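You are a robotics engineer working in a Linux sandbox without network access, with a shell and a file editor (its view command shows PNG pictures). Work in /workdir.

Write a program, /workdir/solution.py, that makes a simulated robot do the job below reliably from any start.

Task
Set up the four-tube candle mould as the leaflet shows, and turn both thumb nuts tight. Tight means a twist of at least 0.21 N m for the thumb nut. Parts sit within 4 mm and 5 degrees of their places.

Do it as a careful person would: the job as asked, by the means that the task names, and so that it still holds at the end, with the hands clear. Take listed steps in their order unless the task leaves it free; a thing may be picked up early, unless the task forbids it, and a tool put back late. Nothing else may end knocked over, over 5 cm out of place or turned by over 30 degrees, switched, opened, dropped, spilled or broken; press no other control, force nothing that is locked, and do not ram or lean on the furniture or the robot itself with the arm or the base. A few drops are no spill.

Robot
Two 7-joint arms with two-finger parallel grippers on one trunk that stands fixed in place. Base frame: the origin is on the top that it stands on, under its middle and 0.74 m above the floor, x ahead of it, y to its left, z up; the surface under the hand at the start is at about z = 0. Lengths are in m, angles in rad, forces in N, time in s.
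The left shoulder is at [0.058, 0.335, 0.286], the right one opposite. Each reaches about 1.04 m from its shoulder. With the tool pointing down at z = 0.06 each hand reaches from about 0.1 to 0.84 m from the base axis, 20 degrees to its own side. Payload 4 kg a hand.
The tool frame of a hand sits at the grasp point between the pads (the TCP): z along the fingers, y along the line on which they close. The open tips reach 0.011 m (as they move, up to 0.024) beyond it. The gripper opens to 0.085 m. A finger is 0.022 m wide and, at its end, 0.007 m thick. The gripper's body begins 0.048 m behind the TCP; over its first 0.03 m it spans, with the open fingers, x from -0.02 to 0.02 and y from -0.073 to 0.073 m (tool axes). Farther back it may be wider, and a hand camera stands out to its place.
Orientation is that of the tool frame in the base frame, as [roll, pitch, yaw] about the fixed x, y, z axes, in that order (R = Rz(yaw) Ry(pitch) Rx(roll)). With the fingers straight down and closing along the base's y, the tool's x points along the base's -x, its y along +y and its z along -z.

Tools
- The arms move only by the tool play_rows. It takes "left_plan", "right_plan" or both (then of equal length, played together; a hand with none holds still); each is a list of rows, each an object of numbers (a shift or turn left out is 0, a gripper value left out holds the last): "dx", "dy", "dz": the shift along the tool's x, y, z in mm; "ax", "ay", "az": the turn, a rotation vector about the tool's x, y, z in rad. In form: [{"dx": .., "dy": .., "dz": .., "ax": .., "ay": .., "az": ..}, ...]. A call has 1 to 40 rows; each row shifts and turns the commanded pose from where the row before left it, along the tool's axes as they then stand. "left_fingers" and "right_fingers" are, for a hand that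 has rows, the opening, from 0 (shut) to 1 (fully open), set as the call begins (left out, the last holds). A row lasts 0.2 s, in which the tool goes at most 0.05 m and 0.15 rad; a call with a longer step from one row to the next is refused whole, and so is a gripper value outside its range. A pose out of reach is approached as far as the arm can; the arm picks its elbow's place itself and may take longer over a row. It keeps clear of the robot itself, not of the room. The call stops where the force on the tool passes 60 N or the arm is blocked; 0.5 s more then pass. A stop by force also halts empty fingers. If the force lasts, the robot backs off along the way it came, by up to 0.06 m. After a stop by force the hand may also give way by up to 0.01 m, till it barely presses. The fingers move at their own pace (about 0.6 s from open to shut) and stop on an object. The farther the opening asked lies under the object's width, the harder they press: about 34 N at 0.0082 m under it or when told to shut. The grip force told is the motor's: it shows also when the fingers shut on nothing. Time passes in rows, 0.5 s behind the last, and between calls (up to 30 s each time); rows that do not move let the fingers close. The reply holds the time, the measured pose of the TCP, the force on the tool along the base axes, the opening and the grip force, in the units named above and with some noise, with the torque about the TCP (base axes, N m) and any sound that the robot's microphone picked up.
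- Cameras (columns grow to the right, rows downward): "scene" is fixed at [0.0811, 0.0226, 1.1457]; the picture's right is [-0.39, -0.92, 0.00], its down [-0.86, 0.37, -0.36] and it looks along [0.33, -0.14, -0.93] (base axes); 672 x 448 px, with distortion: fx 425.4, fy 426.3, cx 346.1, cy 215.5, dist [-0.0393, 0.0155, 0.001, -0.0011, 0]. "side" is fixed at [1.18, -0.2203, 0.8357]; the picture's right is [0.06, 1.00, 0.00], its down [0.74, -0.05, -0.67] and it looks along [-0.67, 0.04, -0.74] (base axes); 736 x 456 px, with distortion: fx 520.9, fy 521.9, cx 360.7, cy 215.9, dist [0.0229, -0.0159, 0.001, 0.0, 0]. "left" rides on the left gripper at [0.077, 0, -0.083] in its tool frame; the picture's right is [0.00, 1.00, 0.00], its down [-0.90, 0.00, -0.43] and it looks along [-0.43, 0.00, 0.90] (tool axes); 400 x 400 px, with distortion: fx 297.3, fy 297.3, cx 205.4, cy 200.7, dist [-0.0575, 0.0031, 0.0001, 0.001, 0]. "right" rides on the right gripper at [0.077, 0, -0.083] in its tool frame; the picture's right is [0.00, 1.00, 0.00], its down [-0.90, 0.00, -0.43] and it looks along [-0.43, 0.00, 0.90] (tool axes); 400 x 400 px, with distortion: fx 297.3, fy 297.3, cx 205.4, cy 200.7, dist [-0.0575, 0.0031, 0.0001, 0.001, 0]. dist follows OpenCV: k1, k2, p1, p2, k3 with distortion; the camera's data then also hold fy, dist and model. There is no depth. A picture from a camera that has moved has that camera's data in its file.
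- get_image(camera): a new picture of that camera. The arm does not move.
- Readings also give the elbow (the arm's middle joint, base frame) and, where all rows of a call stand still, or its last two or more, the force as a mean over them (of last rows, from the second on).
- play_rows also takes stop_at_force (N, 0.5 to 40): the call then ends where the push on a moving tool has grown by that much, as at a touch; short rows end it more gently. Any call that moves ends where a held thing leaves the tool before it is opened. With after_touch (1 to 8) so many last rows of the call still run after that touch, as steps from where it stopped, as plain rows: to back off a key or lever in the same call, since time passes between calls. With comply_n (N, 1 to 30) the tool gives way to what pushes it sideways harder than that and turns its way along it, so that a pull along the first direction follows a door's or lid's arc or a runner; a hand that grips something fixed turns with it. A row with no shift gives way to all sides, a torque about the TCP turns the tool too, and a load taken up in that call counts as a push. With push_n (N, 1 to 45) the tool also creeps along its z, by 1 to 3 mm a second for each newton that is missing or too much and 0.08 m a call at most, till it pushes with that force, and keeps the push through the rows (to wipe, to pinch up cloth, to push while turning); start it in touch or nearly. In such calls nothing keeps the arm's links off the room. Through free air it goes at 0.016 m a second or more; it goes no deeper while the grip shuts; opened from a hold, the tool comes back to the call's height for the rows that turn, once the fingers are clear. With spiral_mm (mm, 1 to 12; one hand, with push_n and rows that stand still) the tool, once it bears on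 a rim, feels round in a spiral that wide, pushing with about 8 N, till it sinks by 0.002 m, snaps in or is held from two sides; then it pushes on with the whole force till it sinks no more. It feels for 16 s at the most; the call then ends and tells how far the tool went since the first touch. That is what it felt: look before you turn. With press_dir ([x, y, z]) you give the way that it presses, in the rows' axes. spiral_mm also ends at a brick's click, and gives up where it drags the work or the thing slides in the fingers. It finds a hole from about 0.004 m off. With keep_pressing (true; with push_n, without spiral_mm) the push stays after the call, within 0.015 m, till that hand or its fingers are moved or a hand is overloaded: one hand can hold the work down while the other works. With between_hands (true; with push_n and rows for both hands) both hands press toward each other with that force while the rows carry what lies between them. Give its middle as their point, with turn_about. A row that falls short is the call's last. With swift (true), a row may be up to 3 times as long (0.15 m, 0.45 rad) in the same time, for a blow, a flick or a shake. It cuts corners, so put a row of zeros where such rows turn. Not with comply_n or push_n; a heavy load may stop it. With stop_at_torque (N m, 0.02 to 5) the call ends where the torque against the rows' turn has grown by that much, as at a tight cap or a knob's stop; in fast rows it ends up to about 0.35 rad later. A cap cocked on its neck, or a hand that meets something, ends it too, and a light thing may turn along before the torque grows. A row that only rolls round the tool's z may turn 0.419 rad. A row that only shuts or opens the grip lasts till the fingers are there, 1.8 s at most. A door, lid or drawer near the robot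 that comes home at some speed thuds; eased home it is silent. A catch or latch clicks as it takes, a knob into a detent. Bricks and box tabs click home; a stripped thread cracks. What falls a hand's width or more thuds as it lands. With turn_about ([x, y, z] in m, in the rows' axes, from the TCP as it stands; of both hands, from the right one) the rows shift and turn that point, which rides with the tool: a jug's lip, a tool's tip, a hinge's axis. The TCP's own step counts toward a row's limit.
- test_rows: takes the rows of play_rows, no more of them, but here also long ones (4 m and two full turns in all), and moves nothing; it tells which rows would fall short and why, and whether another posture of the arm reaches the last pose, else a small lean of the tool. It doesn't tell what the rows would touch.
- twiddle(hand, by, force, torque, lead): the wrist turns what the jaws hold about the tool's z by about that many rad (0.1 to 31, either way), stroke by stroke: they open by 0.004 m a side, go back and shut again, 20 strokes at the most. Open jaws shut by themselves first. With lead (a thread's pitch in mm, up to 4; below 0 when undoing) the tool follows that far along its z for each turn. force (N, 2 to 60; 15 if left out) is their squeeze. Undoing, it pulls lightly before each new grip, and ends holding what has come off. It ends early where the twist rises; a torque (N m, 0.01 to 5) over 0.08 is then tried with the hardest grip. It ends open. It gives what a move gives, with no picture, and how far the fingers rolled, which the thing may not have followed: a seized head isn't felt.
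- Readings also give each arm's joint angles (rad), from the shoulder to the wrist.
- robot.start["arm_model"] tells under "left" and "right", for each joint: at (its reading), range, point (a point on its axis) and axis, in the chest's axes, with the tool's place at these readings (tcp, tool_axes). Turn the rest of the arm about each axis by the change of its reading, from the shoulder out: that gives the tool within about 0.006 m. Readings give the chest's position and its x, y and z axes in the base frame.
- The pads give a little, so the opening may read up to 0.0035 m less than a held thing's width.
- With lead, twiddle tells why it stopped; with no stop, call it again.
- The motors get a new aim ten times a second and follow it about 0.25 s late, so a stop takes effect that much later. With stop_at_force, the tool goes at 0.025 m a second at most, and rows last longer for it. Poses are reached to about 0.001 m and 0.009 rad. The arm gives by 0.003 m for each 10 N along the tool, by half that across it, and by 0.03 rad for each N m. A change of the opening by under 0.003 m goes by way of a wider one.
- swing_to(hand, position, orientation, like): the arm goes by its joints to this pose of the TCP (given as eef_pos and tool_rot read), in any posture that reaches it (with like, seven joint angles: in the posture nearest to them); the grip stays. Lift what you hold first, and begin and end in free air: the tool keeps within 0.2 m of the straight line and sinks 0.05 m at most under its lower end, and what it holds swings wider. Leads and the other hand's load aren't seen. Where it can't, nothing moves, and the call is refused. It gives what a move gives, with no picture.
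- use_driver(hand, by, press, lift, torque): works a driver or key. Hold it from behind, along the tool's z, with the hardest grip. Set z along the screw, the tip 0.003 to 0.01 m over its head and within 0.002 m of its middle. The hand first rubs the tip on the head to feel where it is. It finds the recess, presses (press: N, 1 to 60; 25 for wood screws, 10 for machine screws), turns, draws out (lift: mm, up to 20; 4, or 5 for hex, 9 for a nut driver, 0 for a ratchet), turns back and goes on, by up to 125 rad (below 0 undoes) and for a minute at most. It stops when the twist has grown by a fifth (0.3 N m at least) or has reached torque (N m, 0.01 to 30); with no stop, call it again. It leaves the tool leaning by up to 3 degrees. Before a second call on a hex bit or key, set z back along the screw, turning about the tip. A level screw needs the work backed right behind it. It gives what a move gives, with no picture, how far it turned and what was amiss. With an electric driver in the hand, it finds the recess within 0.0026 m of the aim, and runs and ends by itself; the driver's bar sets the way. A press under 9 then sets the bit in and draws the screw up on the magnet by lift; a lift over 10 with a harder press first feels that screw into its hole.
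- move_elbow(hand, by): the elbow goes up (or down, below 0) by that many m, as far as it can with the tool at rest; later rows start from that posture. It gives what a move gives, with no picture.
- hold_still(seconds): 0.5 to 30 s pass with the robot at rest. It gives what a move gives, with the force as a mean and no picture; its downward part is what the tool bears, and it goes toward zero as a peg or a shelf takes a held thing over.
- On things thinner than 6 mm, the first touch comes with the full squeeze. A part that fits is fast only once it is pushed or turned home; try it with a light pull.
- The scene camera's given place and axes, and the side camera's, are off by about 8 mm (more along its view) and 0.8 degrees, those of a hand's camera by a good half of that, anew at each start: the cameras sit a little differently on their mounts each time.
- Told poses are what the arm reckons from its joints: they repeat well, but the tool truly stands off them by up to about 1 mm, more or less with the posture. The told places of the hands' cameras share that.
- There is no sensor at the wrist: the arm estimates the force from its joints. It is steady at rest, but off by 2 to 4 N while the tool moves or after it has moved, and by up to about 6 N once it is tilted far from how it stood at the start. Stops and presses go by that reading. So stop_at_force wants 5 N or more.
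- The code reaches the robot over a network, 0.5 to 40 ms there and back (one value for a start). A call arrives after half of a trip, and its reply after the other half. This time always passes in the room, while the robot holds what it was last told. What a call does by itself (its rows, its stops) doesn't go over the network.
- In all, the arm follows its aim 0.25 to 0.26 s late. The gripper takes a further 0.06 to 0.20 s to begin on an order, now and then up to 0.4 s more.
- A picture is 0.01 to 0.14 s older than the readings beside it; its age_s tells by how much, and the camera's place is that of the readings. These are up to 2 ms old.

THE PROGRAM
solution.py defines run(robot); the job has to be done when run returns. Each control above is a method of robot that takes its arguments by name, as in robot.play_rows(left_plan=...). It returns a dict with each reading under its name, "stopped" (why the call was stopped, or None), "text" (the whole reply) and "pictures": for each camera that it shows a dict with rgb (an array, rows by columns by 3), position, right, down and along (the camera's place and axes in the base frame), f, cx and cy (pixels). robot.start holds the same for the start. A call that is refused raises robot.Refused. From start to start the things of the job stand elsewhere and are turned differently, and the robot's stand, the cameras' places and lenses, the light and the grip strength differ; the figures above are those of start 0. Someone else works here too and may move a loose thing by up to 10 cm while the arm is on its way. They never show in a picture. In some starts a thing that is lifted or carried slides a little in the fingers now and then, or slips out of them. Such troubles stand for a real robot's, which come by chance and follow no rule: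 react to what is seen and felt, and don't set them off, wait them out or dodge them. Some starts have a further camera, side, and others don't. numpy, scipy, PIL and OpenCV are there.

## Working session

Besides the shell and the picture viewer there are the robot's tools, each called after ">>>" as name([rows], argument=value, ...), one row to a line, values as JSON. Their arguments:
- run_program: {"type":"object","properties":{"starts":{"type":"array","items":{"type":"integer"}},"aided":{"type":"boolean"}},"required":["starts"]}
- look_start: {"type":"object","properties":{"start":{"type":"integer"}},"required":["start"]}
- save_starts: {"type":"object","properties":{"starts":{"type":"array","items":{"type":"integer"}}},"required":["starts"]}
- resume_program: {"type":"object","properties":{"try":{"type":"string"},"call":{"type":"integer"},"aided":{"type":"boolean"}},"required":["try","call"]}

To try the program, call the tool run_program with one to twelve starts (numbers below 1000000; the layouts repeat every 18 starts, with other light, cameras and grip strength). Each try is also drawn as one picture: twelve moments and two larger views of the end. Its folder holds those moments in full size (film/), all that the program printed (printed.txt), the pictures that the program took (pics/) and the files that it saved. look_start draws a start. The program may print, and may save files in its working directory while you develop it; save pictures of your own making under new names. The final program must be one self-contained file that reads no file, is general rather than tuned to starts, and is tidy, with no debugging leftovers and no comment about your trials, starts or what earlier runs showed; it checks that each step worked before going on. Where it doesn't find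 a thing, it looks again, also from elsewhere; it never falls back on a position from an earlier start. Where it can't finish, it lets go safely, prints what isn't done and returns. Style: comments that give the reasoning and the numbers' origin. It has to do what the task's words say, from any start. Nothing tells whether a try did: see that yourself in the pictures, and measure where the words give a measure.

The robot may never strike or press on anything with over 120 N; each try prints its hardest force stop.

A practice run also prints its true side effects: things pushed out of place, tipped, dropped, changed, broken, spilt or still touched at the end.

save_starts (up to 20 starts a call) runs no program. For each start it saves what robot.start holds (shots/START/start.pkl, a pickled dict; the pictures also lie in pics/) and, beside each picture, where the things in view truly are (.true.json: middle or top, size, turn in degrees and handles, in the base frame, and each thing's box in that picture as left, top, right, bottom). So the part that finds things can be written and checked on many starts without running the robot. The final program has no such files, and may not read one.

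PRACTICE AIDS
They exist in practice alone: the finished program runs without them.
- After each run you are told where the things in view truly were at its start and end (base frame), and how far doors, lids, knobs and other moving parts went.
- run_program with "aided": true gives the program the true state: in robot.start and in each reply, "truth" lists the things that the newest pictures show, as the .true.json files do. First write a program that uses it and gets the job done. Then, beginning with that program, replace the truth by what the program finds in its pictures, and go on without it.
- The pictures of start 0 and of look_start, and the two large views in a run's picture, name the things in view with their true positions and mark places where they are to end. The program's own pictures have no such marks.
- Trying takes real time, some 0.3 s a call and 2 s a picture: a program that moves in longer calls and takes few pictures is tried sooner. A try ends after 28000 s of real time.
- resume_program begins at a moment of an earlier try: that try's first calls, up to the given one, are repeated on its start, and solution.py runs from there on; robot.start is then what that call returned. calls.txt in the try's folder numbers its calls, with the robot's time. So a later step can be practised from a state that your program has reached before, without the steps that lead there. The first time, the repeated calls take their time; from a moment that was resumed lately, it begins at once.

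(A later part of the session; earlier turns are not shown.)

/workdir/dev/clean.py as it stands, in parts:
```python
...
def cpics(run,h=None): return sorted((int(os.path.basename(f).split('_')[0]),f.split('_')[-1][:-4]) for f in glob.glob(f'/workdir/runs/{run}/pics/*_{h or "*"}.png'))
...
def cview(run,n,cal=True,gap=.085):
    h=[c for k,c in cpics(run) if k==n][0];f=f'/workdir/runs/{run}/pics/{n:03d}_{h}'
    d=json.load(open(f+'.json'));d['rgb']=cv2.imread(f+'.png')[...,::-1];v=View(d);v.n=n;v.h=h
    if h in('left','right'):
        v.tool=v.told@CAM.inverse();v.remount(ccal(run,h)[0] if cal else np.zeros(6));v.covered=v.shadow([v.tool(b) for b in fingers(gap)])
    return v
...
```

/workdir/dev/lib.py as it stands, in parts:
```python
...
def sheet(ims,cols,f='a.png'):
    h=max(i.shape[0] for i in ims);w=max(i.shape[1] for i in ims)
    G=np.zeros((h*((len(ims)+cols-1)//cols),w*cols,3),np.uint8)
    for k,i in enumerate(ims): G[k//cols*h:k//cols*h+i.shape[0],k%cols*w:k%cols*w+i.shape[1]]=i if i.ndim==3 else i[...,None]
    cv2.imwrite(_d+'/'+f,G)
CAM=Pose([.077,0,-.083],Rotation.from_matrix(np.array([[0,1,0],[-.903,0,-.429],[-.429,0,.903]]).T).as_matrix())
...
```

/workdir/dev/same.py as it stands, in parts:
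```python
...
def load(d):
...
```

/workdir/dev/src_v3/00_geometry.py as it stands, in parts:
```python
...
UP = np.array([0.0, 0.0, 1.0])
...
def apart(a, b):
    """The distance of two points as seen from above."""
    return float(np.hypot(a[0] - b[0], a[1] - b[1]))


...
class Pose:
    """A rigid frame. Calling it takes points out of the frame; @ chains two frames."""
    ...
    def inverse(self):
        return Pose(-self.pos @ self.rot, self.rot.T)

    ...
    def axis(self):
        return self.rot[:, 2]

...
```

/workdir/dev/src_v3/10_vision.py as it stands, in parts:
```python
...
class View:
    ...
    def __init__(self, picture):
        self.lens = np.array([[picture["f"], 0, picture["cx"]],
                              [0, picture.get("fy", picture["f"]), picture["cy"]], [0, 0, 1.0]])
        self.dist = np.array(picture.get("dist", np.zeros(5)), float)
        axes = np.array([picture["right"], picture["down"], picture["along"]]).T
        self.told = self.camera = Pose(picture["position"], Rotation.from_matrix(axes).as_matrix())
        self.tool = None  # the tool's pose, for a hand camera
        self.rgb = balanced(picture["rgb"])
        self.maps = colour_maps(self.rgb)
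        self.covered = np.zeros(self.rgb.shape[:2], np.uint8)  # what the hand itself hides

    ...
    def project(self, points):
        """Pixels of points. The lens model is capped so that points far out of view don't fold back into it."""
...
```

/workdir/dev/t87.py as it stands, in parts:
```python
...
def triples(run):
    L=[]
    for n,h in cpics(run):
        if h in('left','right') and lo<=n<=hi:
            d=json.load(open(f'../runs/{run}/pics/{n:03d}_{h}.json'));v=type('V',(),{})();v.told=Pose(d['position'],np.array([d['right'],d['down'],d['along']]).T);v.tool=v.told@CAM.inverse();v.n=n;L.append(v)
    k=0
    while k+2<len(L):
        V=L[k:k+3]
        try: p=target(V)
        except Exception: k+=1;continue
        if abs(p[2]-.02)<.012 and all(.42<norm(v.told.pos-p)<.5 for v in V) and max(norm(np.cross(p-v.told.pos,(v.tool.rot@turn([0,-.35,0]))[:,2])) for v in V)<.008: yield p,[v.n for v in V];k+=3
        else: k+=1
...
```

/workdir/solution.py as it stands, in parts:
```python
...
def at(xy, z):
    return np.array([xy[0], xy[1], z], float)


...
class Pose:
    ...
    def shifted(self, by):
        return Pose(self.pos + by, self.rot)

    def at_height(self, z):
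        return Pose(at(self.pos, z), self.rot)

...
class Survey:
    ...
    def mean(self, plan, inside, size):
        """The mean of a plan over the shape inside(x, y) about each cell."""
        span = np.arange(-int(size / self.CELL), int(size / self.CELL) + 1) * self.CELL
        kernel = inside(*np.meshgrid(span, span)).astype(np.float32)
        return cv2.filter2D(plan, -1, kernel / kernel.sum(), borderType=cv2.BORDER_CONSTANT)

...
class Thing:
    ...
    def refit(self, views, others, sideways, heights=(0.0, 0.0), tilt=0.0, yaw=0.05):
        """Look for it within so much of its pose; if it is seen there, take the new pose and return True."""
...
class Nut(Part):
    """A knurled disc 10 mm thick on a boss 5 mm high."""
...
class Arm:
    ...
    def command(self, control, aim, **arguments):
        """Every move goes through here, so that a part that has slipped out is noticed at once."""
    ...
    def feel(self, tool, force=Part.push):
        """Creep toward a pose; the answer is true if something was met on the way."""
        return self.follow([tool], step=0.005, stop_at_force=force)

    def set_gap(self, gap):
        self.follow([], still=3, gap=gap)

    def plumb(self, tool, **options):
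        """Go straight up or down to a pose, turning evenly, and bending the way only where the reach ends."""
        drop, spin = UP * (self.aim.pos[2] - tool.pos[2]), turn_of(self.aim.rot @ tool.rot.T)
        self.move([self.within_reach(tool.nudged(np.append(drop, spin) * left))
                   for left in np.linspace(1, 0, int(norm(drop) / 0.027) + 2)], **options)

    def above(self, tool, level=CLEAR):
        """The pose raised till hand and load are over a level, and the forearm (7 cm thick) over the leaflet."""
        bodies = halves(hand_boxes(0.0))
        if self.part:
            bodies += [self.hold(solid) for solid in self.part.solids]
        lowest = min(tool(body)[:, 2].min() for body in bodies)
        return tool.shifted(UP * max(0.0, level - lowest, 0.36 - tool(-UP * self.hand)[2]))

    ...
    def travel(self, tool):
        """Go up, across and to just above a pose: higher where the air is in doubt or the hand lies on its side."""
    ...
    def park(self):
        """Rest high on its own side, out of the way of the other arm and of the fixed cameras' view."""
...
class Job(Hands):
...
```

View /workdir/dev/a.png

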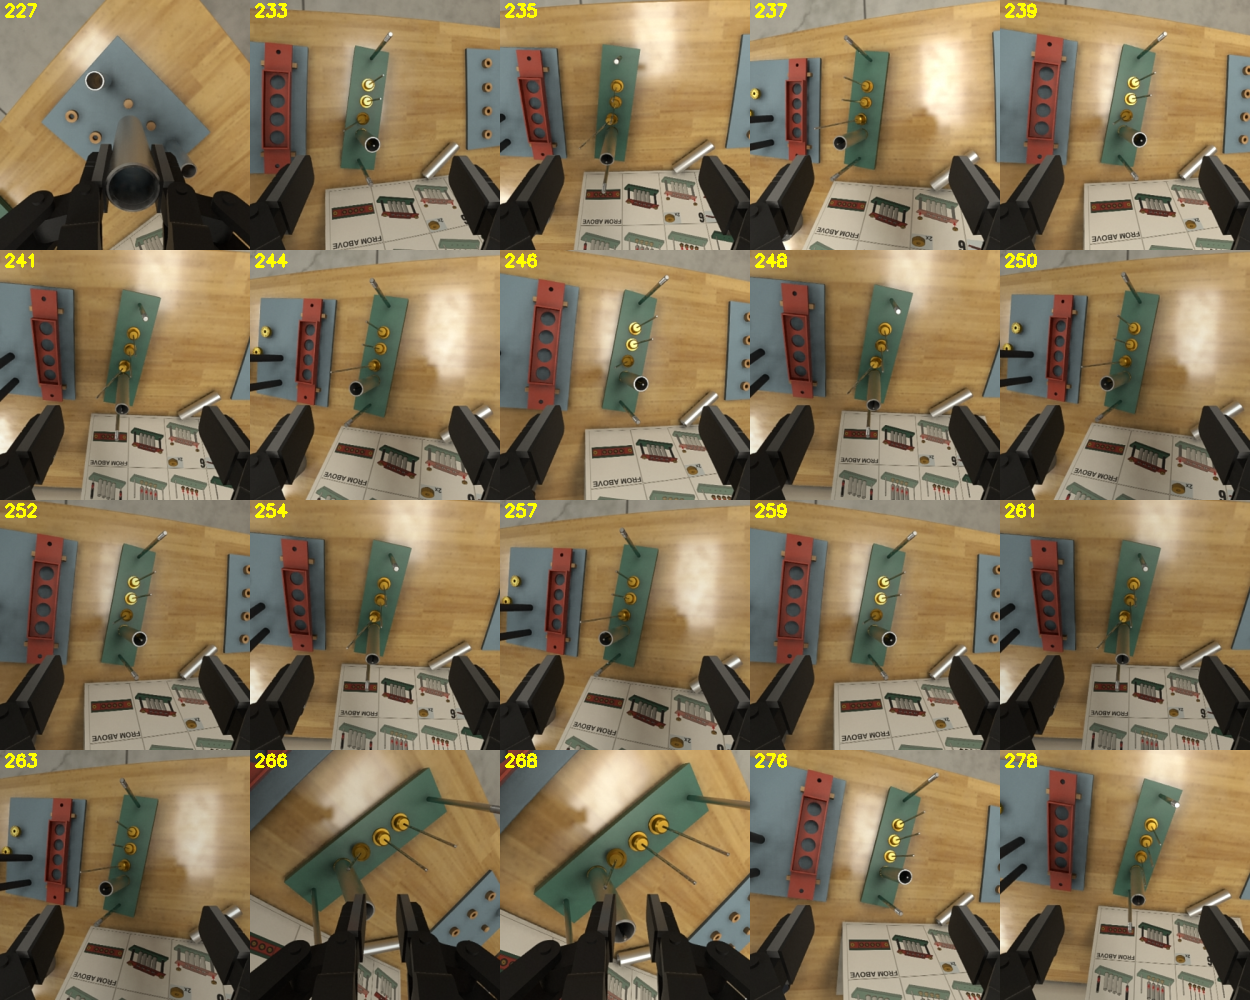

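```bash
cd /workdir/dev; export OMP_NUM_THREADS=1; awk '{d=$2-t; t=$2} /twiddle/{print $1, d}' ../runs/039_start604/calls.txt | tr '\n' ';'; echo; awk '{d=$2-t; t=$2} /twiddle/{print $1, d}' ../runs/042_start604/calls.txt | tr '\n' ';'; echo; for s in 603 605 609; do awk '{d=$2-t; t=$2} /twiddle/{print $1, d}' ../runs/039_start$s/calls.txt | tr '\n' ';'; echo; done
cat > t99.py <<'E'
# top views of a nut from the close pictures of a clean run
from clean import *
run=sys.argv[1];P=np.array([float(sys.argv[2]),float(sys.argv[3]),.1495]);ims=[]
for n,h in cpics(run):
    if h not in('left','right') or n<400: continue
    d=json.load(open(f'../runs/{run}/pics/{n:03d}_{h}.json'));t=Pose(d['position'],np.array([d['right'],d['down'],d['along']]).T)@CAM.inverse()
    if apart(t.pos,P)<.006 and t.pos[2]<.26 and t.axis[2]<-.999:
        v=cview(run,n,gap=.043);c=v.project(P+UP*.004).astype(int)
        im=cv2.imread(f'../runs/{run}/pics/{n:03d}_{h}.png');im=cv2.resize(im[c[1]-50:c[1]+50,c[0]-50:c[0]+50],(300,300),interpolation=cv2.INTER_CUBIC)
        cv2.putText(im,f'{n} {h[0]} {np.degrees(t.yaw):.0f}',(4,16),0,.55,(0,255,255),2);ims.append(im)
sheet(ims,4)
E
python t99.py 039_start604 .503 .1; grep -h -i "twiddle" ../runs/03[0-6]*/log.txt | head -20 | cut -c1-330
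```

```text
540 63.3;554 64.5;568 33.9;584 61.5;598 63;612 61.9;626 11;640 36.6;656 10.4;670 10.3;684 36.7;698 11.8;714 12.9;
540 63.3;554 64.5;568 33.9;584 61.5;598 63;612 61.9;626 11;640 36.6;656 10.4;670 10.3;684 36.7;698 11.8;714 12.9;735 8;745 11.9;755 11.5;765 11.4;775 11.9;785 11.7;795 17.8;814 8.5;824 11.5;834 11.8;844 12.4;854 12.7;864 13;874 9.8;
467 61.3;481 61.6;495 33.9;511 61.7;525 61.4;539 33.6;554 11.5;570 13.3;
450 61.8;464 61.7;478 33.7;492 61.6;506 61.6;520 32.8;534 11.2;548 12.7;
460 63.1;474 61.9;488 42.8;502 61.7;516 62.9;530 33.3;544 11.6;558 13.1;
```

View /workdir/dev/a.png

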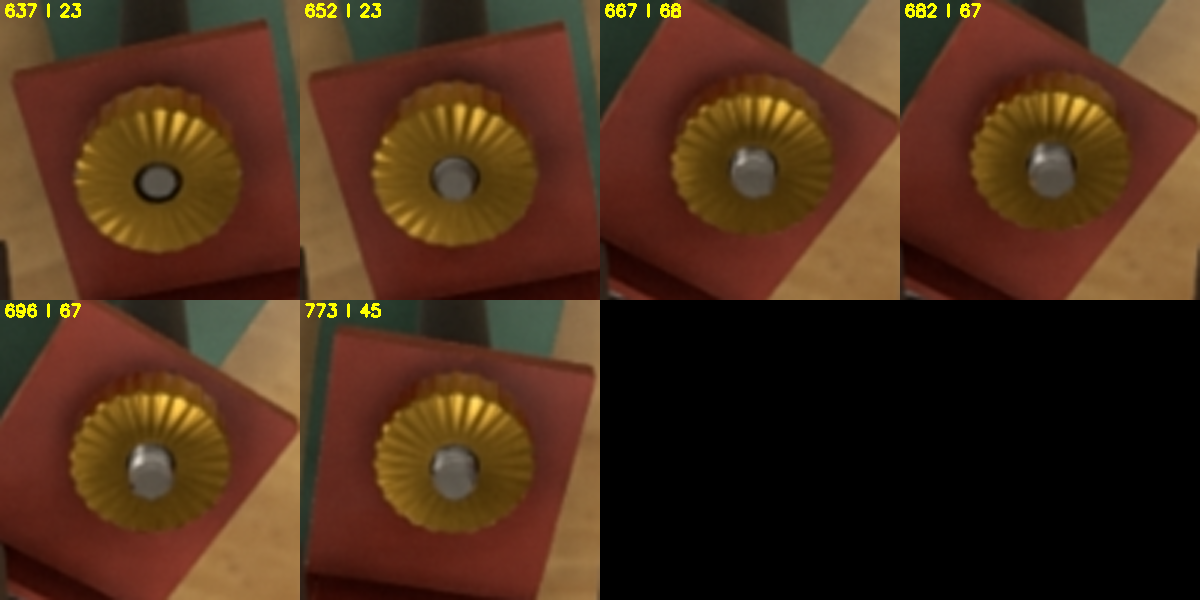

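```bash
cd /workdir/dev; cat devlog.py | head -70; grep -l -i "rolled" ../runs/*/log.txt ../runs/*/printed.txt | wc -l; for f in $(grep -l -i "rolled" ../runs/*/log.txt | tail -14); do echo $f; grep -h -i "rolled" $f | cut -c1-150 | tail -n +3; done | head -120
```

```text
import pickle as _pk, time as _tm
np.set_printoptions(precision=4,suppress=True,linewidth=220)
_TR=[]
_LOG=open('log.txt','w')
def LOG(*a):
    print(*a,file=_LOG,flush=True)
class _Spy:
    def __init__(s,r):
        s._r=r;s.start=dict(r.start);s.start.setdefault('arm_model',_MODEL);s.Refused=r.Refused;s._n=0;s._last=r.start
    def __getattr__(s,name):
        def call(**kw):
            s._n+=1
            try: r=getattr(s._r,name)(**kw)
            except s.Refused as e:
                LOG(f'#{s._n}',name,'REFUSED',e);raise
            _TR.append((s._n,name,{k:v for k,v in r.items() if k not in('pictures',)}))
            if name=='twiddle':
                LOG('KEYS',{k:v for k,v in r.items() if not k.startswith(('left','right','chest','text','truth','pictures'))})
                if 'fingers rolled' not in r:
                    import re as _re;r['fingers rolled']=float(_re.search(r'fingers rolled: (\S+)',r['text'])[1])
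            if name=='get_image':
                c=kw['camera']
                _pk.dump(dict(pic={k:v for k,v in r['pictures'][c].items()},last={k:v for k,v in s._last.items() if k not in('pictures','text')},truth=r.get('truth')),open(f'p{s._n:04d}_{c}.pkl','wb'))
                LOG(f'#{s._n} PIC {c}')
            elif name=='test_rows': LOG(f'#{s._n} test',r['text'])
            else:
                s._last=r
                h=kw.get('hand') or ('left' if 'left_plan' in kw else 'right')
                o={k:(round(v,3) if isinstance(v,float) else v) for k,v in kw.items() if k not in('hand','left_plan','right_plan','position','orientation','like','press_dir','turn_about')}
                if h+'_plan' in kw: o['n']=len(kw[h+'_plan'])
                ex=[l for l in r['text'].split('\n') if not l.startswith(('left_','right_','chest','clock','left joints','right joints','stops so','force stops so'))]
                LOG(f"#{s._n} [{r['clock']:.0f}] {name[:5]} {h[0]}",o,'p',np.round(np.array(r[h+'_eef_pos'])*1e3,1),'r',np.array(r[h+'_tool_rot']),'F',np.array(r[h+'_ft_force']),'M',np.array(r[h+'_moment']),'g',round(r[h+'_finger_gap']*1e3,1),r[h+'_grasp_force'],*(['q',np.round(r[h+'_joint angles'],2)] if name in('swing_to','twiddle') else []),*ex)
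            return r
        return call
_run=run
def run(robot):
    try: _run(_Spy(robot))
    finally: _pk.dump(_TR,open('calls.pkl','wb'))
_MODEL={'left': {'at': [-0.12392, 0.33528, -0.75573, 1.55456, 0.2337, 1.34495, 2.48325], 'range': [[-3.05433, 3.05433], [-2.19911, 2.19911], [-3.05433, 3.05433], [0.03491, 2.53073], [-3.05433, 3.05433], [-2.04204, 2.04204], [-3.05433, 3.05433]], 'point': [[0.06, 0.33, -0.1283], [0.0593, 0.3353, 0.0], [0.1272, 0.3502, 0.1987], [0.1924, 0.3537, 0.3988], [0.3497, 0.2245, 0.3535], [0.4314, 0.1614, 0.3298], [0.4313, 0.1613, 0.1624]], 'axis': [[0.0, 0.0, -1.0], [-0.1236, 0.9923, 0.0], [0.3265, 0.0407, 0.9443], [0.5528, 0.8022, -0.2256], [0.7719, -0.5949, -0.2241], [0.6104, 0.7921, 0.0], [-0.0002, 0.0001, -1.0]], 'slides': [False, False, False, False, False, False, False], 'tcp': [0.4313, 0.1613, 0.0203], 'tool_axes': [[-1.0, -0.0017, 0.0002], [-0.0017, 1.0, 0.0001], [-0.0002, 0.0001, -1.0]]}, 'right': {'at': [-0.5798, 0.39567, 0.35901, 1.26484, -0.13544, 1.50465, -2.21866], 'range': [[-3.05433, 3.05433], [-2.19911, 2.19911], [-3.05433, 3.05433], [0.03491, 2.53073], [-3.05433, 3.05433], [-2.04204, 2.04204], [-3.05433, 3.05433]], 'point': [[0.06, -0.33, -0.1283], [0.0571, -0.3345, 0.0], [0.1214, -0.3843, 0.1942], [0.1942, -0.4248, 0.3874], [0.3249, -0.5867, 0.3728], [0.3888, -0.6708, 0.3658], [0.3889, -0.6708, 0.1983]], 'axis': [[0.0, 0.0, 1.0], [0.5479, 0.8366, 0.0], [-0.3225, 0.2112, -0.9227], [0.7842, 0.6056, -0.1354], [-0.6027, 0.7952, 0.0662], [0.7969, 0.6041, -0.0007], [0.0007, 0.0003, 1.0]], 'slides': [False, False, False, False, False, False, False], 'tcp': [0.3888, -0.6708, 0.0563], 'tool_axes': [[-1.0, -0.0008, 0.0007], [-0.0008, 1.0, -0.0003], [-0.0007, -0.0003, -1.0]]}}
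35
../runs/035_start1006/log.txt
KEYS {'stopped': None, 'clock': 2499.4, 'fingers rolled': 14.992, 'strokes': 6}
#1362 [2499] twidd r {'by': 15.0, 'lead': 1.25, 'torque': 0.31} p [632.6 -56.2 168.2] r [ 3.133  0.    -0.47 ] F [-0.1  2.6  0.8] M [-0.35  0.1   0.03
KEYS {'stopped': 'the twist at the wrist rose to the torque asked for', 'clock': 2559.1, 'fingers rolled': 8.046, 'strokes': 5}
#1376 [2559] twidd r {'by': 10.016, 'lead': 1.25, 'torque': 0.31} p [632.7 -56.1 167.3] r [-3.141  0.     0.103] F [-0.5  2.6  0.2] M [-0.43  0.12  0.
KEYS {'stopped': None, 'clock': 2644.7, 'fingers rolled': 14.992, 'strokes': 6}
#1392 [2645] twidd l {'by': 15.0, 'lead': 1.25, 'torque': 0.31} p [404.5   5.1 174.1] r [ 3.141  0.009 -1.648] F [-2.1  0.6 -0.5] M [-0.17 -0.4  -0.07
KEYS {'stopped': None, 'clock': 2726.6, 'fingers rolled': 14.992, 'strokes': 6}
#1406 [2727] twidd l {'by': 15.0, 'lead': 1.25, 'torque': 0.31} p [404.4   4.5 169.9] r [ 3.141  0.009 -1.65 ] F [ 0.1  1.  -1.4] M [-0.12  0.08  0.14
KEYS {'stopped': 'the twist at the wrist rose to the torque asked for', 'clock': 2778.5, 'fingers rolled': 7.714, 'strokes': 4}
#1420 [2778] twidd l {'by': 10.016, 'lead': 1.25, 'torque': 0.31} p [404.5   5.3 167.5] r [-3.142  0.     3.063] F [1.6 0.2 0.3] M [ 0.07  0.13 -0.07]
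KEYS {'stopped': 'the twist at the wrist rose to the torque asked for', 'clock': 2820.4, 'fingers rolled': 0.035, 'strokes': 2}
#1435 [2820] twidd r {'by': 3.0, 'lead': 1.25, 'torque': 0.31} p [632.2 -55.3 167.1] r [ 3.14  -0.004  1.644] F [ 1.7  1.6 -0.7] M [-0.22  0.37  0.16]
KEYS {'stopped': 'the twist at the wrist rose to the torque asked for', 'clock': 2860.7, 'fingers rolled': 0.297, 'strokes': 2}
#1451 [2861] twidd l {'by': 3.0, 'lead': 1.25, 'torque': 0.31} p [404.5   5.7 167.4] r [3.14  0.003 0.433] F [ 0.5 -0.5 -1.5] M [-0.09 -0.05 -0.07] g 
../runs/035_start1020/log.txt
KEYS {'stopped': None, 'clock': 1668.7, 'fingers rolled': 14.992, 'strokes': 6}
#882 [1669] twidd l {'by': 15.0, 'lead': 1.25, 'torque': 0.31} p [400.9 -80.7 170.9] r [-3.131  0.003 -0.477] F [0.6 0.3 0. ] M [0.04 0.11 0.14] g 44.
KEYS {'stopped': 'the twist at the wrist rose to the torque asked for', 'clock': 1726.5, 'fingers rolled': 8.116, 'strokes': 4}
#896 [1726] twidd l {'by': 10.016, 'lead': 1.25, 'torque': 0.31} p [401.8 -80.7 167.1] r [ 3.14   0.002 -2.206] F [ 0.3 -1.1 -1.5] M [ 0.35 -0.03  0.1
KEYS {'stopped': None, 'clock': 1806.6, 'fingers rolled': 14.992, 'strokes': 6}
#910 [1807] twidd l {'by': 15.0, 'lead': 1.25, 'torque': 0.31} p [573.6  80.7 172.1] r [ 3.142  0.002 -2.442] F [ 0.5 -0.5 -0.2] M [0.08 0.05 0.1 ] g 
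KEYS {'stopped': None, 'clock': 1889.2, 'fingers rolled': 14.992, 'strokes': 6}
#924 [1889] twidd l {'by': 15.0, 'lead': 1.25, 'torque': 0.31} p [574.   80.8 170.6] r [ 3.133  0.012 -2.435] F [ 0.8  0.1 -1.3] M [0.01 0.07 0.3 ] g 
KEYS {'stopped': 'the twist at the wrist rose to the torque asked for', 'clock': 1951.5, 'fingers rolled': 7.924, 'strokes': 5}
#938 [1952] twidd l {'by': 10.016, 'lead': 1.25, 'torque': 0.31} p [573.5  81.5 170.1] r [ 3.133  0.    -0.873] F [ 0.6  0.1 -2. ] M [ 0.02 -0.03  0.1
KEYS {'stopped': 'the twist at the wrist rose to the torque asked for', 'clock': 1985.7, 'fingers rolled': 0.017, 'strokes': 2}
#952 [1986] twidd l {'by': 3.0, 'lead': 1.25, 'torque': 0.31} p [402.  -81.3 168. ] r [-3.141 -0.002  1.805] F [ 0.8 -0.8 -1. ] M [0.11 0.08 0.13] g 4
KEYS {'stopped': 'the twist at the wrist rose to the torque asked for', 'clock': 2023.1, 'fingers rolled': 0.367, 'strokes': 2}
#966 [2023] twidd l {'by': 3.0, 'lead': 1.25, 'torque': 0.31} p [572.3  81.5 167.8] r [-3.135  0.002 -0.386] F [ 1.6 -1.3 -2.3] M [0.22 0.06 0.12] g 4
../runs/035_start1024/log.txt
KEYS {'stopped': None, 'clock': 1124.9, 'fingers rolled': 14.992, 'strokes': 6}
#598 [1125] twidd r {'by': 15.0, 'lead': 1.25, 'torque': 0.31} p [631.9 -56.7 171.8] r [ 3.131 -0.005 -0.473] F [1.6 0.8 2.5] M [0.02 0.18 0.1 ] g 44.
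KEYS {'stopped': 'the twist at the wrist rose to the torque asked for', 'clock': 1185.0, 'fingers rolled': 8.063, 'strokes': 5}
#612 [1185] twidd r {'by': 10.016, 'lead': 1.25, 'torque': 0.31} p [631.9 -56.6 168.8] r [-3.14  -0.003 -0.05 ] F [ 2.7 -0.9  2.2] M [ 0.17  0.41 -0.0
KEYS {'stopped': None, 'clock': 1272.0, 'fingers rolled': 14.992, 'strokes': 6}
#628 [1272] twidd l {'by': 15.0, 'lead': 1.25, 'torque': 0.31} p [404.6   5.4 175.3] r [ 3.138  0.011 -1.656] F [ 0.7  0.5 -1.5] M [-0.04  0.09 -0.02]
KEYS {'stopped': None, 'clock': 1352.6, 'fingers rolled': 14.992, 'strokes': 6}
#642 [1353] twidd l {'by': 15.0, 'lead': 1.25, 'torque': 0.31} p [404.7   5.9 171.1] r [-3.14   0.008 -1.637] F [ 1.3  0.9 -1. ] M [-0.14  0.1  -0.08]
KEYS {'stopped': 'the twist at the wrist rose to the torque asked for', 'clock': 1404.2, 'fingers rolled': 7.714, 'strokes': 4}
#656 [1404] twidd l {'by': 10.016, 'lead': 1.25, 'torque': 0.31} p [403.6   6.1 167.5] r [-3.14   0.002  3.067] F [ 1.2 -0.1 -1. ] M [-0.02  0.1   0.1
KEYS {'stopped': 'the twist at the wrist rose to the torque asked for', 'clock': 1444.7, 'fingers rolled': 0.0, 'strokes': 2}
#671 [1445] twidd r {'by': 3.0, 'lead': 1.25, 'torque': 0.31} p [631.3 -55.6 169.3] r [-3.141  0.     1.953] F [2.1 0.2 1.7] M [0.03 0.23 0.01] g 44.4
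KEYS {'stopped': 'the twist at the wrist rose to the torque asked for', 'clock': 1484.3, 'fingers rolled': 0.035, 'strokes': 2}
#687 [1484] twidd l {'by': 3.0, 'lead': 1.25, 'torque': 0.31} p [405.4   6.7 170.4] r [-3.141  0.     0.614] F [ 0.7 -0.1 -1.2] M [ 0.07  0.18 -0.04] 
../runs/035_start1027/log.txt
KEYS {'stopped': None, 'clock': 933.4, 'fingers rolled': 14.992, 'strokes': 6}
#495 [933] twidd r {'by': 15.0, 'lead': 1.25, 'torque': 0.31} p [ 494.6 -189.7  171.6] r [ 3.135 -0.002 -0.469] F [ 2.4 -1.9 -0.2] M [0.19 0.35 0.14] 
KEYS {'stopped': 'the twist at the wrist rose to the torque asked for', 'clock': 988.4, 'fingers rolled': 8.238, 'strokes': 4}
#509 [988] twidd r {'by': 10.016, 'lead': 1.25, 'torque': 0.31} p [ 494.4 -189.8  167.1] r [-3.14  -0.002 -2.361] F [ 1.6 -0.4  1.2] M [ 0.2   0.25 -0
KEYS {'stopped': None, 'clock': 1076.4, 'fingers rolled': 14.992, 'strokes': 6}
#525 [1076] twidd l {'by': 15.0, 'lead': 1.25, 'torque': 0.31} p [609.4  17.2 174.8] r [ 3.136  0.007 -1.252] F [ 2.5  0.  -0.7] M [ 0.17  0.37 -0.13]
KEYS {'stopped': None, 'clock': 1159.3, 'fingers rolled': 14.992, 'strokes': 6}
#539 [1159] twidd l {'by': 15.0, 'lead': 1.25, 'torque': 0.31} p [609.5  16.6 169.2] r [-3.14   0.012 -1.26 ] F [ 1.5 -0.9 -0.5] M [0.22 0.24 0.  ] g 
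KEYS {'stopped': 'the twist at the wrist rose to the torque asked for', 'clock': 1222.1, 'fingers rolled': 8.203, 'strokes': 5}
#553 [1222] twidd l {'by': 10.016, 'lead': 1.25, 'torque': 0.31} p [609.7  16.  167.2] r [-3.14   0.004 -0.93 ] F [ 0.4  1.  -1.2] M [-0.12  0.    0.0
KEYS {'stopped': 'the twist at the wrist rose to the torque asked for', 'clock': 1260.6, 'fingers rolled': 0.017, 'strokes': 2}
#568 [1261] twidd r {'by': 3.0, 'lead': 1.25, 'torque': 0.31} p [ 494.  -188.4  168.9] r [-3.14   0.     1.761] F [ 1.7 -0.4  0.4] M [ 0.1   0.05 -0.1
KEYS {'stopped': 'the twist at the wrist rose to the torque asked for', 'clock': 1299.5, 'fingers rolled': 0.017, 'strokes': 2}
#584 [1300] twidd l {'by': 3.0, 'lead': 1.25, 'torque': 0.31} p [610.1  17.5 169.2] r [-3.141  0.002  1.124] F [ 1.9  1.8 -1.5] M [-0.2   0.27 -0.12] 
../runs/035_start1031/log.txt
KEYS {'stopped': None, 'clock': 921.9, 'fingers rolled': 14.992, 'strokes': 6}
#464 [922] twidd l {'by': 15.0, 'lead': 1.25, 'torque': 0.31} p [ 472.  -124.1  169.6] r [ 3.138 -0.002 -0.462] F [ 1.5  0.4 -1.6] M [-0.1   0.17 -0.0
KEYS {'stopped': 'the twist at the wrist rose to the torque asked for', 'clock': 978.0, 'fingers rolled': 7.889, 'strokes': 4}
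#478 [978] twidd l {'by': 10.016, 'lead': 1.25, 'torque': 0.31} p [ 472.1 -125.1  166.2] r [ 3.14  -0.002 -2.107] F [ 0.7  0.9 -1. ] M [-0.13 -0.03 -0
KEYS {'stopped': None, 'clock': 1061.4, 'fingers rolled': 14.992, 'strokes': 6}
#492 [1061] twidd l {'by': 15.0, 'lead': 1.25, 'torque': 0.31} p [476.4 111.2 171.9] r [-3.136  0.004 -1.247] F [ 0.3 -0.2 -1.3] M [ 0.04  0.11 -0.06]
KEYS {'stopped': None, 'clock': 1146.0, 'fingers rolled': 14.992, 'strokes': 6}
#506 [1146] twidd l {'by': 15.0, 'lead': 1.25, 'torque': 0.31} p [476.4 111.4 170.2] r [ 3.14   0.007 -1.272] F [ 0.2  0.3 -0.9] M [-0.1   0.12 -0.09]
KEYS {'stopped': 'the twist at the wrist rose to the torque asked for', 'clock': 1199.7, 'fingers rolled': 7.714, 'strokes': 4}
#520 [1200] twidd l {'by': 10.016, 'lead': 1.25, 'torque': 0.31} p [476.2 111.5 167.2] r [-3.135  0.009 -2.869] F [0.7 1.  0. ] M [-0.3   0.08  0.03] 
KEYS {'stopped': 'the twist at the wrist rose to the torque asked for', 'clock': 1236.4, 'fingers rolled': 0.0, 'strokes': 2}
#534 [1236] twidd l {'by': 3.0, 'lead': 1.25, 'torque': 0.31} p [ 472.1 -123.8  166.4] r [3.142 0.001 1.951] F [ 1.7  0.8 -0.8] M [-0.2   0.32  0.01] 
KEYS {'stopped': 'the twist at the wrist rose to the torque asked for', 'clock': 1278.0, 'fingers rolled': 0.384, 'strokes': 2}
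#548 [1278] twidd l {'by': 3.0, 'lead': 1.25, 'torque': 0.31} p [476.5 111.7 166.6] r [-3.142  0.002  0.756] F [ 1.   0.9 -1.9] M [-0.22  0.1  -0.11] 
../runs/035_start1038/log.txt
KEYS {'stopped': None, 'clock': 1238.6, 'fingers rolled': 14.992, 'strokes': 6}
#671 [1239] twidd r {'by': 15.0, 'lead': 1.25, 'torque': 0.31} p [402.1 -80.9 168.5] r [ 3.13  -0.005 -0.073] F [ 1.5 -1.3 -0.6] M [0.17 0.22 0.01] g 
KEYS {'stopped': 'the twist at the wrist rose to the torque asked for', 'clock': 1299.3, 'fingers rolled': 7.889, 'strokes': 4}
#687 [1299] twidd l {'by': 10.016, 'lead': 1.25, 'torque': 0.31} p [401.9 -82.7 169.4] r [-3.138  0.004 -1.985] F [-1.1 -1.3  0.2] M [ 0.19 -0.18  0.0
KEYS {'stopped': None, 'clock': 1381.3, 'fingers rolled': 14.992, 'strokes': 6}
#701 [1381] twidd l {'by': 15.0, 'lead': 1.25, 'torque': 0.31} p [573.8  80.6 172.4] r [-3.14  0.01 -1.26] F [ 0.1 -1.   0. ] M [0.01 0.   0.05] g 44.
KEYS {'stopped': None, 'clock': 1464.0, 'fingers rolled': 14.992, 'strokes': 6}
#715 [1464] twidd l {'by': 15.0, 'lead': 1.25, 'torque': 0.31} p [574.2  80.9 171.1] r [-3.138  0.007 -1.264] F [ 1.2 -0.3 -0.2] M [-0.07  0.19 -0.01]
KEYS {'stopped': 'the twist at the wrist rose to the torque asked for', 'clock': 1517.6, 'fingers rolled': 7.557, 'strokes': 4}
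#729 [1518] twidd l {'by': 10.016, 'lead': 1.25, 'torque': 0.31} p [574.1  80.3 168. ] r [3.14  0.002 2.922] F [ 0.3 -0.4  0.7] M [-0.07 -0.02  0.07] 
KEYS {'stopped': 'the twist at the wrist rose to the torque asked for', 'clock': 1557.6, 'fingers rolled': 0.297, 'strokes': 2}
#743 [1558] twidd l {'by': 3.0, 'lead': 1.25, 'torque': 0.31} p [402.3 -82.1 169.5] r [-3.142  0.005  1.653] F [ 0.6 -1.   0.4] M [0.12 0.   0.06] g 4
KEYS {'stopped': 'the twist at the wrist rose to the torque asked for', 'clock': 1597.3, 'fingers rolled': 0.367, 'strokes': 2}
#757 [1597] twidd l {'by': 3.0, 'lead': 1.25, 'torque': 0.31} p [574.6  81.2 167.9] r [ 3.14  -0.002  0.779] F [ 0.1 -0.3  0.9] M [-0.07 -0.06  0.  ] 
../runs/035_start1067/log.txt
KEYS {'stopped': None, 'clock': 1229.5, 'fingers rolled': 14.992, 'strokes': 6}
#646 [1230] twidd l {'by': 15.0, 'lead': 1.25, 'torque': 0.31} p [ 472.2 -124.2  169.6] r [ 3.135  0.005 -0.473] F [-0.7  1.9  1. ] M [-0.39  0.03 -0.
KEYS {'stopped': 'the twist at the wrist rose to the torque asked for', 'clock': 1285.2, 'fingers rolled': 7.871, 'strokes': 4}
#660 [1285] twidd l {'by': 10.016, 'lead': 1.25, 'torque': 0.31} p [ 472.7 -123.6  167.7] r [-3.134 -0.002 -1.965] F [1.6 2.2 1.2] M [-0.15  0.43 -0.2
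KEYS {'stopped': None, 'clock': 1368.0, 'fingers rolled': 14.992, 'strokes': 6}
#674 [1368] twidd l {'by': 15.0, 'lead': 1.25, 'torque': 0.31} p [476.7 111.9 173.2] r [ 3.136  0.005 -1.272] F [1.4 1.8 1.9] M [-0.08  0.24 -0.06] g 
KEYS {'stopped': None, 'clock': 1450.4, 'fingers rolled': 14.992, 'strokes': 6}
#688 [1450] twidd l {'by': 15.0, 'lead': 1.25, 'torque': 0.31} p [476.9 112.1 171.3] r [ 3.129  0.002 -1.267] F [-0.5  2.3  1.3] M [-0.22 -0.01  0.  ]
KEYS {'stopped': 'the twist at the wrist rose to the torque asked for', 'clock': 1503.8, 'fingers rolled': 7.714, 'strokes': 4}
#702 [1504] twidd l {'by': 10.016, 'lead': 1.25, 'torque': 0.31} p [477.  112.3 169.3] r [ 3.14   0.005 -2.887] F [-0.1  1.4  0.9] M [-0.09  0.07  0.0
KEYS {'stopped': 'the twist at the wrist rose to the torque asked for', 'clock': 1540.0, 'fingers rolled': 0.017, 'strokes': 2}
#716 [1540] twidd l {'by': 3.0, 'lead': 1.25, 'torque': 0.31} p [ 472.6 -124.2  168.9] r [3.14  0.    1.888] F [1.2 2.6 0.9] M [-0.4   0.24 -0.12] g 4
KEYS {'stopped': 'the twist at the wrist rose to the torque asked for', 'clock': 1579.5, 'fingers rolled': 0.0, 'strokes': 2}
#730 [1580] twidd l {'by': 3.0, 'lead': 1.25, 'torque': 0.31} p [476.6 112.4 168.9] r [3.141 0.002 1.171] F [0.2 2.2 2.1] M [-0.21  0.11  0.08] g 43.9
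../runs/035_start1079/log.txt
KEYS {'stopped': None, 'clock': 975.0, 'fingers rolled': 14.992, 'strokes': 6}
#520 [975] twidd l {'by': 15.0, 'lead': 1.25, 'torque': 0.31} p [364.5 -30.3 170.6] r [ 3.136  0.    -0.471] F [-3.1 -1.  -0.2] M [ 0.12 -0.5  -0.04] 
KEYS {'stopped': 'the twist at the wrist rose to the torque asked for', 'clock': 1034.3, 'fingers rolled': 8.116, 'strokes': 4}
#534 [1034] twidd l {'by': 10.016, 'lead': 1.25, 'torque': 0.31} p [364.3 -30.6 169. ] r [-3.14   0.004 -2.325] F [-0.8 -0.3 -1.2] M [-0.04 -0.14 -0.0
KEYS {'stopped': None, 'clock': 1112.7, 'fingers rolled': 14.992, 'strokes': 6}
#548 [1113] twidd l {'by': 15.0, 'lead': 1.25, 'torque': 0.31} p [591.8  31.7 172.4] r [-3.135  0.002 -2.042] F [-1.2  0.7 -0.2] M [-0.02 -0.31 -0.1 ]
KEYS {'stopped': None, 'clock': 1192.5, 'fingers rolled': 14.992, 'strokes': 6}
#562 [1192] twidd l {'by': 15.0, 'lead': 1.25, 'torque': 0.31} p [592.4  31.6 170.4] r [ 3.138  0.004 -2.046] F [-1.1 -0.6 -0.3] M [ 0.11 -0.37 -0.02]
KEYS {'stopped': 'the twist at the wrist rose to the torque asked for', 'clock': 1251.8, 'fingers rolled': 8.151, 'strokes': 5}
#576 [1252] twidd l {'by': 10.016, 'lead': 1.25, 'torque': 0.31} p [592.4  31.5 168.5] r [ 3.14   0.002 -0.518] F [-0.3 -0.3 -0.4] M [ 0.14 -0.23 -0.1
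KEYS {'stopped': 'the twist at the wrist rose to the torque asked for', 'clock': 1287.7, 'fingers rolled': 0.017, 'strokes': 2}
#590 [1288] twidd l {'by': 3.0, 'lead': 1.25, 'torque': 0.31} p [364.8 -30.4 168. ] r [ 3.141 -0.002  1.831] F [-0.9  0.9  0.2] M [-0.06 -0.31 -0.11] 
KEYS {'stopped': 'the twist at the wrist rose to the torque asked for', 'clock': 1322.3, 'fingers rolled': 0.017, 'strokes': 2}
#604 [1322] twidd l {'by': 3.0, 'lead': 1.25, 'torque': 0.31} p [592.3  31.6 167.2] r [-3.14   0.002  0.36 ] F [-0.6 -0.1  0.5] M [ 0.13 -0.17 -0.18] 
```

```bash
cd /workdir/dev; export OMP_NUM_THREADS=1; cat > t100.py <<'E'
# knurl phase of a nut in the close pictures of a clean run
from clean import *
run=sys.argv[1];P=np.array([float(sys.argv[2]),float(sys.argv[3]),.1495])
for n,h in cpics(run):
    if h not in('left','right') or n<400: continue
    d=json.load(open(f'../runs/{run}/pics/{n:03d}_{h}.json'));t=Pose(d['position'],np.array([d['right'],d['down'],d['along']]).T)@CAM.inverse()
    if apart(t.pos,P)<.006 and t.pos[2]<.26 and t.axis[2]<-.999:
        v=cview(run,n,gap=.043);q=Nut(Pose(at(P,.145)));q.refit([v],[],.003,(-.005,.006));q.refit([v],[],.001,(-.002,.002))
        im=cv2.imread(f'../runs/{run}/pics/{n:03d}_{h}.png').astype(np.float32).mean(2);a=np.arange(720)*np.pi/360;S=0
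        for r in(.010,.011,.012,.013):
            px=v.project(q.pose.pos+np.column_stack([r*np.cos(a),r*np.sin(a),a*0+.015])).astype(np.float32)
            S=S+np.log(cv2.remap(im,px[:,:1].copy(),px[:,1:].copy(),cv2.INTER_CUBIC)[:,0])
        F=np.fft.rfft(S);k=20+abs(F[20:45]).argmax()
        print(n,h[0],'%.0f'%np.degrees(t.yaw),np.round(q.pose.pos*1e3,1),'k',k,[(kk,round(float(abs(F[kk]))),round(float(-np.degrees(np.angle(F[kk]))/kk),1)) for kk in (28,30,32)])
E
python t100.py 039_start604 .503 .1;python t100.py 039_start604 .31 -.036
cat > probe2.py <<'E'


def run(robot):
    for n in ("left", "right"):
        robot.start["pictures"][n] = robot.get_image(camera=n)["pictures"][n]
    job = Job(robot); arm = job.arms[0]; centre = np.array([.503, .1, .149]); tool = arm.tool
    def yaw():
        return [(t["yaw"], t["centre"]) for t in robot.get_image(camera="left")["truth"] if t["name"] == "thumb nut" and apart(t["centre"], centre) < .02]
    print(tool.pos, yaw())
    for by, torque, force in ((10.016, .31, 15), (3, .31, 15), (3, .287, 15), (3, .24, 15), (3, .31, 30), (3, .31, 60), (1, .4, 60)):
        t0 = robot.hold_still(seconds=0.5)["clock"]
        r = arm.command("twiddle", None, hand="left", by=by, lead=1.25, torque=torque, force=force)
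        print(by, torque, force, "rolled", r["fingers rolled"], r["strokes"], "%.1f s" % (r["clock"] - t0), r["stopped"], yaw(), r["left_eef_pos"])
        arm.plumb(arm.above(arm.aim), step=0.015)
        tool = tool.at_height(.1675)
        arm.travel(tool); arm.set_gap(0.043)
        arm.plumb(tool.shifted(UP * 0.02)); arm.feel(tool)
    print(arm.command("play_rows", None, left_plan=[{"dz": 0.}] * 4, left_fingers=0.)["text"])
    arm.set_gap(0.043)
    job.arm.park()
E
cat src/*.py probe2.py > ../solution.py
```

```text
637 l 23 [503.1  99.5 150.6] k 24 [(28, 68, -6.4), (30, 2, -5.3), (32, 2, 0.0)]
652 l 23 [503.2  99.9 148.4] k 24 [(28, 68, 4.2), (30, 8, 0.2), (32, 3, 4.3)]
667 l 68 [502.7 100.4 145.3] k 26 [(28, 24, 5.2), (30, 4, -3.6), (32, 3, -5.5)]
682 l 67 [502.8 100.4 143.8] k 26 [(28, 39, -4.8), (30, 5, 0.8), (32, 5, -3.4)]
696 l 67 [502.7 100.5 144. ] k 26 [(28, 36, 5.8), (30, 3, -4.7), (32, 3, -1.7)]
773 l 45 [503.4 100.2 144.7] k 26 [(28, 62, 1.9), (30, 14, 4.4), (32, 11, 3.6)]
590 r 157 [309.9 -35.6 148.6] k 24 [(28, 12, 2.9), (30, 5, 2.7), (32, 7, -0.8)]
605 r 157 [309.7 -35.7 146.4] k 24 [(28, 10, 1.7), (30, 5, -3.0), (32, 9, 2.1)]
620 r 158 [309.4 -35.6 144. ] k 24 [(28, 14, -2.0), (30, 5, -2.0), (32, 4, -3.0)]
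713 r 157 [311.  -35.6 142.5] k 23 [(28, 22, 6.2), (30, 10, -3.3), (32, 3, 0.3)]
727 r 158 [310.7 -35.9 142.4] k 23 [(28, 26, 5.0), (30, 12, -5.8), (32, 8, 2.9)]
742 r 157 [310.  -35.4 143.9] k 23 [(28, 32, 4.4), (30, 12, 5.8), (32, 8, 1.4)]
756 r 158 [310.8 -35.7 142.1] k 23 [(28, 24, 3.0), (30, 10, 4.8), (32, 6, -2.9)]
```

>>> resume_program(try="039_start604", call=611, aided=true)

```text
start 604: the program ran to its end; ended at 1589 s after 77 calls; force stops 0; side effects: none; picture: runs/043_start604/film.png
truly, at the start (base frame, m): mould base middle [0.406, 0.033, 0.082], turned 35.0 degrees; wick pin middle [0.732, -0.129, 0.083], turned 136.0 degrees; mould tube middle [0.804, -0.198, 0.069], turned 136.0 degrees; wick pin middle [0.687, -0.177, 0.083], turned 136.0 degrees; mould tube middle [0.759, -0.246, 0.069], turned 136.0 degrees; wick pin middle [0.641, -0.224, 0.083], turned 136.0 degrees; mould tube middle [0.713, -0.294, 0.069], turned 136.0 degrees; wick pin middle [0.595, -0.272, 0.083], turned 136.0 degrees; mould tube middle [0.667, -0.341, 0.069], turned 136.0 degrees; top plate middle [0.28, 0.168, 0.03], turned -140.0 degrees; spacer sleeve middle [0.197, 0.228, 0.068], turned 130.0 degrees; spacer sleeve middle [0.143, 0.183, 0.068], turned 130.0 degrees; thumb nut middle [0.22, 0.308, 0.017], turned 79.0 degrees; thumb nut middle [0.156, 0.291, 0.017], turned 68.0 degrees; stock carton middle [0.077, -0.789, 0.311], turned 136.0 degrees; pan board middle [0.238, 0.218, 0.012], turned 130.0 degrees
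truly, at the end (base frame, m): mould base middle [0.406, 0.032, 0.082], turned 35.0 degrees; wick pin middle [0.422, 0.044, 0.081], turned 169.0 degrees; mould tube middle [0.39, 0.022, 0.083], turned -31.0 degrees; wick pin middle [0.391, 0.022, 0.081], turned -102.0 degrees; mould tube middle [0.422, 0.044, 0.083], turned 76.0 degrees; wick pin middle [0.359, -0.001, 0.081], turned -76.0 degrees; mould tube middle [0.359, -0.001, 0.083], turned 152.0 degrees; wick pin middle [0.452, 0.065, 0.081], turned -167.0 degrees; mould tube middle [0.452, 0.064, 0.083], turned -167.0 degrees; top plate middle [0.406, 0.032, 0.145], turned -145.0 degrees; spacer sleeve middle [0.503, 0.1, 0.077], turned 143.0 degrees; spacer sleeve middle [0.31, -0.035, 0.077], turned -76.0 degrees; thumb nut middle [0.31, -0.036, 0.149], turned 144.0 degrees; thumb nut middle [0.503, 0.1, 0.149], turned -33.0 degrees; tube board middle [0.707, -0.242, 0.012], turned 136.0 degrees
[0.5022 0.1004 0.1694] [(87.0, [0.502, 0.1, 0.151])]
10.016 0.31 15 rolled 8.692 6 44.5 s the twist at the wrist rose to the torque asked for [(-30.0, [0.502, 0.1, 0.149])] [0.5022, 0.0992, 0.1694]
3 0.31 15 rolled 3.002 2 10.6 s None [(-31.0, [0.503, 0.1, 0.149])] [0.502, 0.0985, 0.1672]
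3 0.287 15 rolled 3.002 2 10.3 s None [(-31.0, [0.503, 0.1, 0.149])] [0.502, 0.0983, 0.1671]
3 0.24 15 rolled 0.384 2 12.8 s the twist at the wrist rose to the torque asked for [(-32.0, [0.503, 0.1, 0.149])] [0.5026, 0.1, 0.1671]
3 0.31 30 rolled 3.002 2 10.4 s None [(-32.0, [0.503, 0.1, 0.149])] [0.502, 0.0993, 0.167]
3 0.31 60 rolled 3.002 2 10.4 s None [(-33.0, [0.503, 0.1, 0.149])] [0.5021, 0.0984, 0.1673]
1 0.4 60 rolled 0.995 1 7.5 s None [(-33.0, [0.503, 0.1, 0.149])] [0.5035, 0.0998, 0.1672]
clock: 1580.2
left_eef_pos: [0.5021, 0.1002, 0.1675]
left_tool_rot: [3.138, 0.002, 1.175]
left_ft_force: [-0.1, -0.7, -0.2]
left_mean force: [-0.73, -0.23, -0.43]
left_moment: [0.2, -0.41, 0.11]
left_finger_gap: 0.0293
left_grasp_force: 22.9
left_joint angles: [0.492, 0.572, 0.024, 1.541, -0.016, 1.025, -1.637]
left_elbow: [0.2638, 0.227, 0.6392]
right_eef_pos: [0.5776, -0.4456, 0.3603]
right_tool_rot: [3.14, -0.004, -0.22]
right_ft_force: [-0.7, -2.0, 0.0]
right_mean force: [-0.72, -1.96, -0.02]
right_moment: [0.28, -0.17, 0.15]
right_finger_gap: 0.0851
right_grasp_force: 0.0
right_joint angles: [0.003, 0.552, 0.464, 0.974, -0.236, 1.656, 0.159]
right_elbow: [0.2829, -0.335, 0.643]
left joints allow a turn about the tool's z of: [5.585, -2.269]
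chest position: [0.0001, 0.0, 0.2858]
chest axes: [[1.0, 0.0, 0.0], [0.0, 1.0, 0.0], [0.0, 0.0, 1.0]]
```

```bash
cd /workdir; cp dev/final_v3.py solution.py; cmp solution.py runs/039_start604/solution.py && echo restored
```

```text
restored
```

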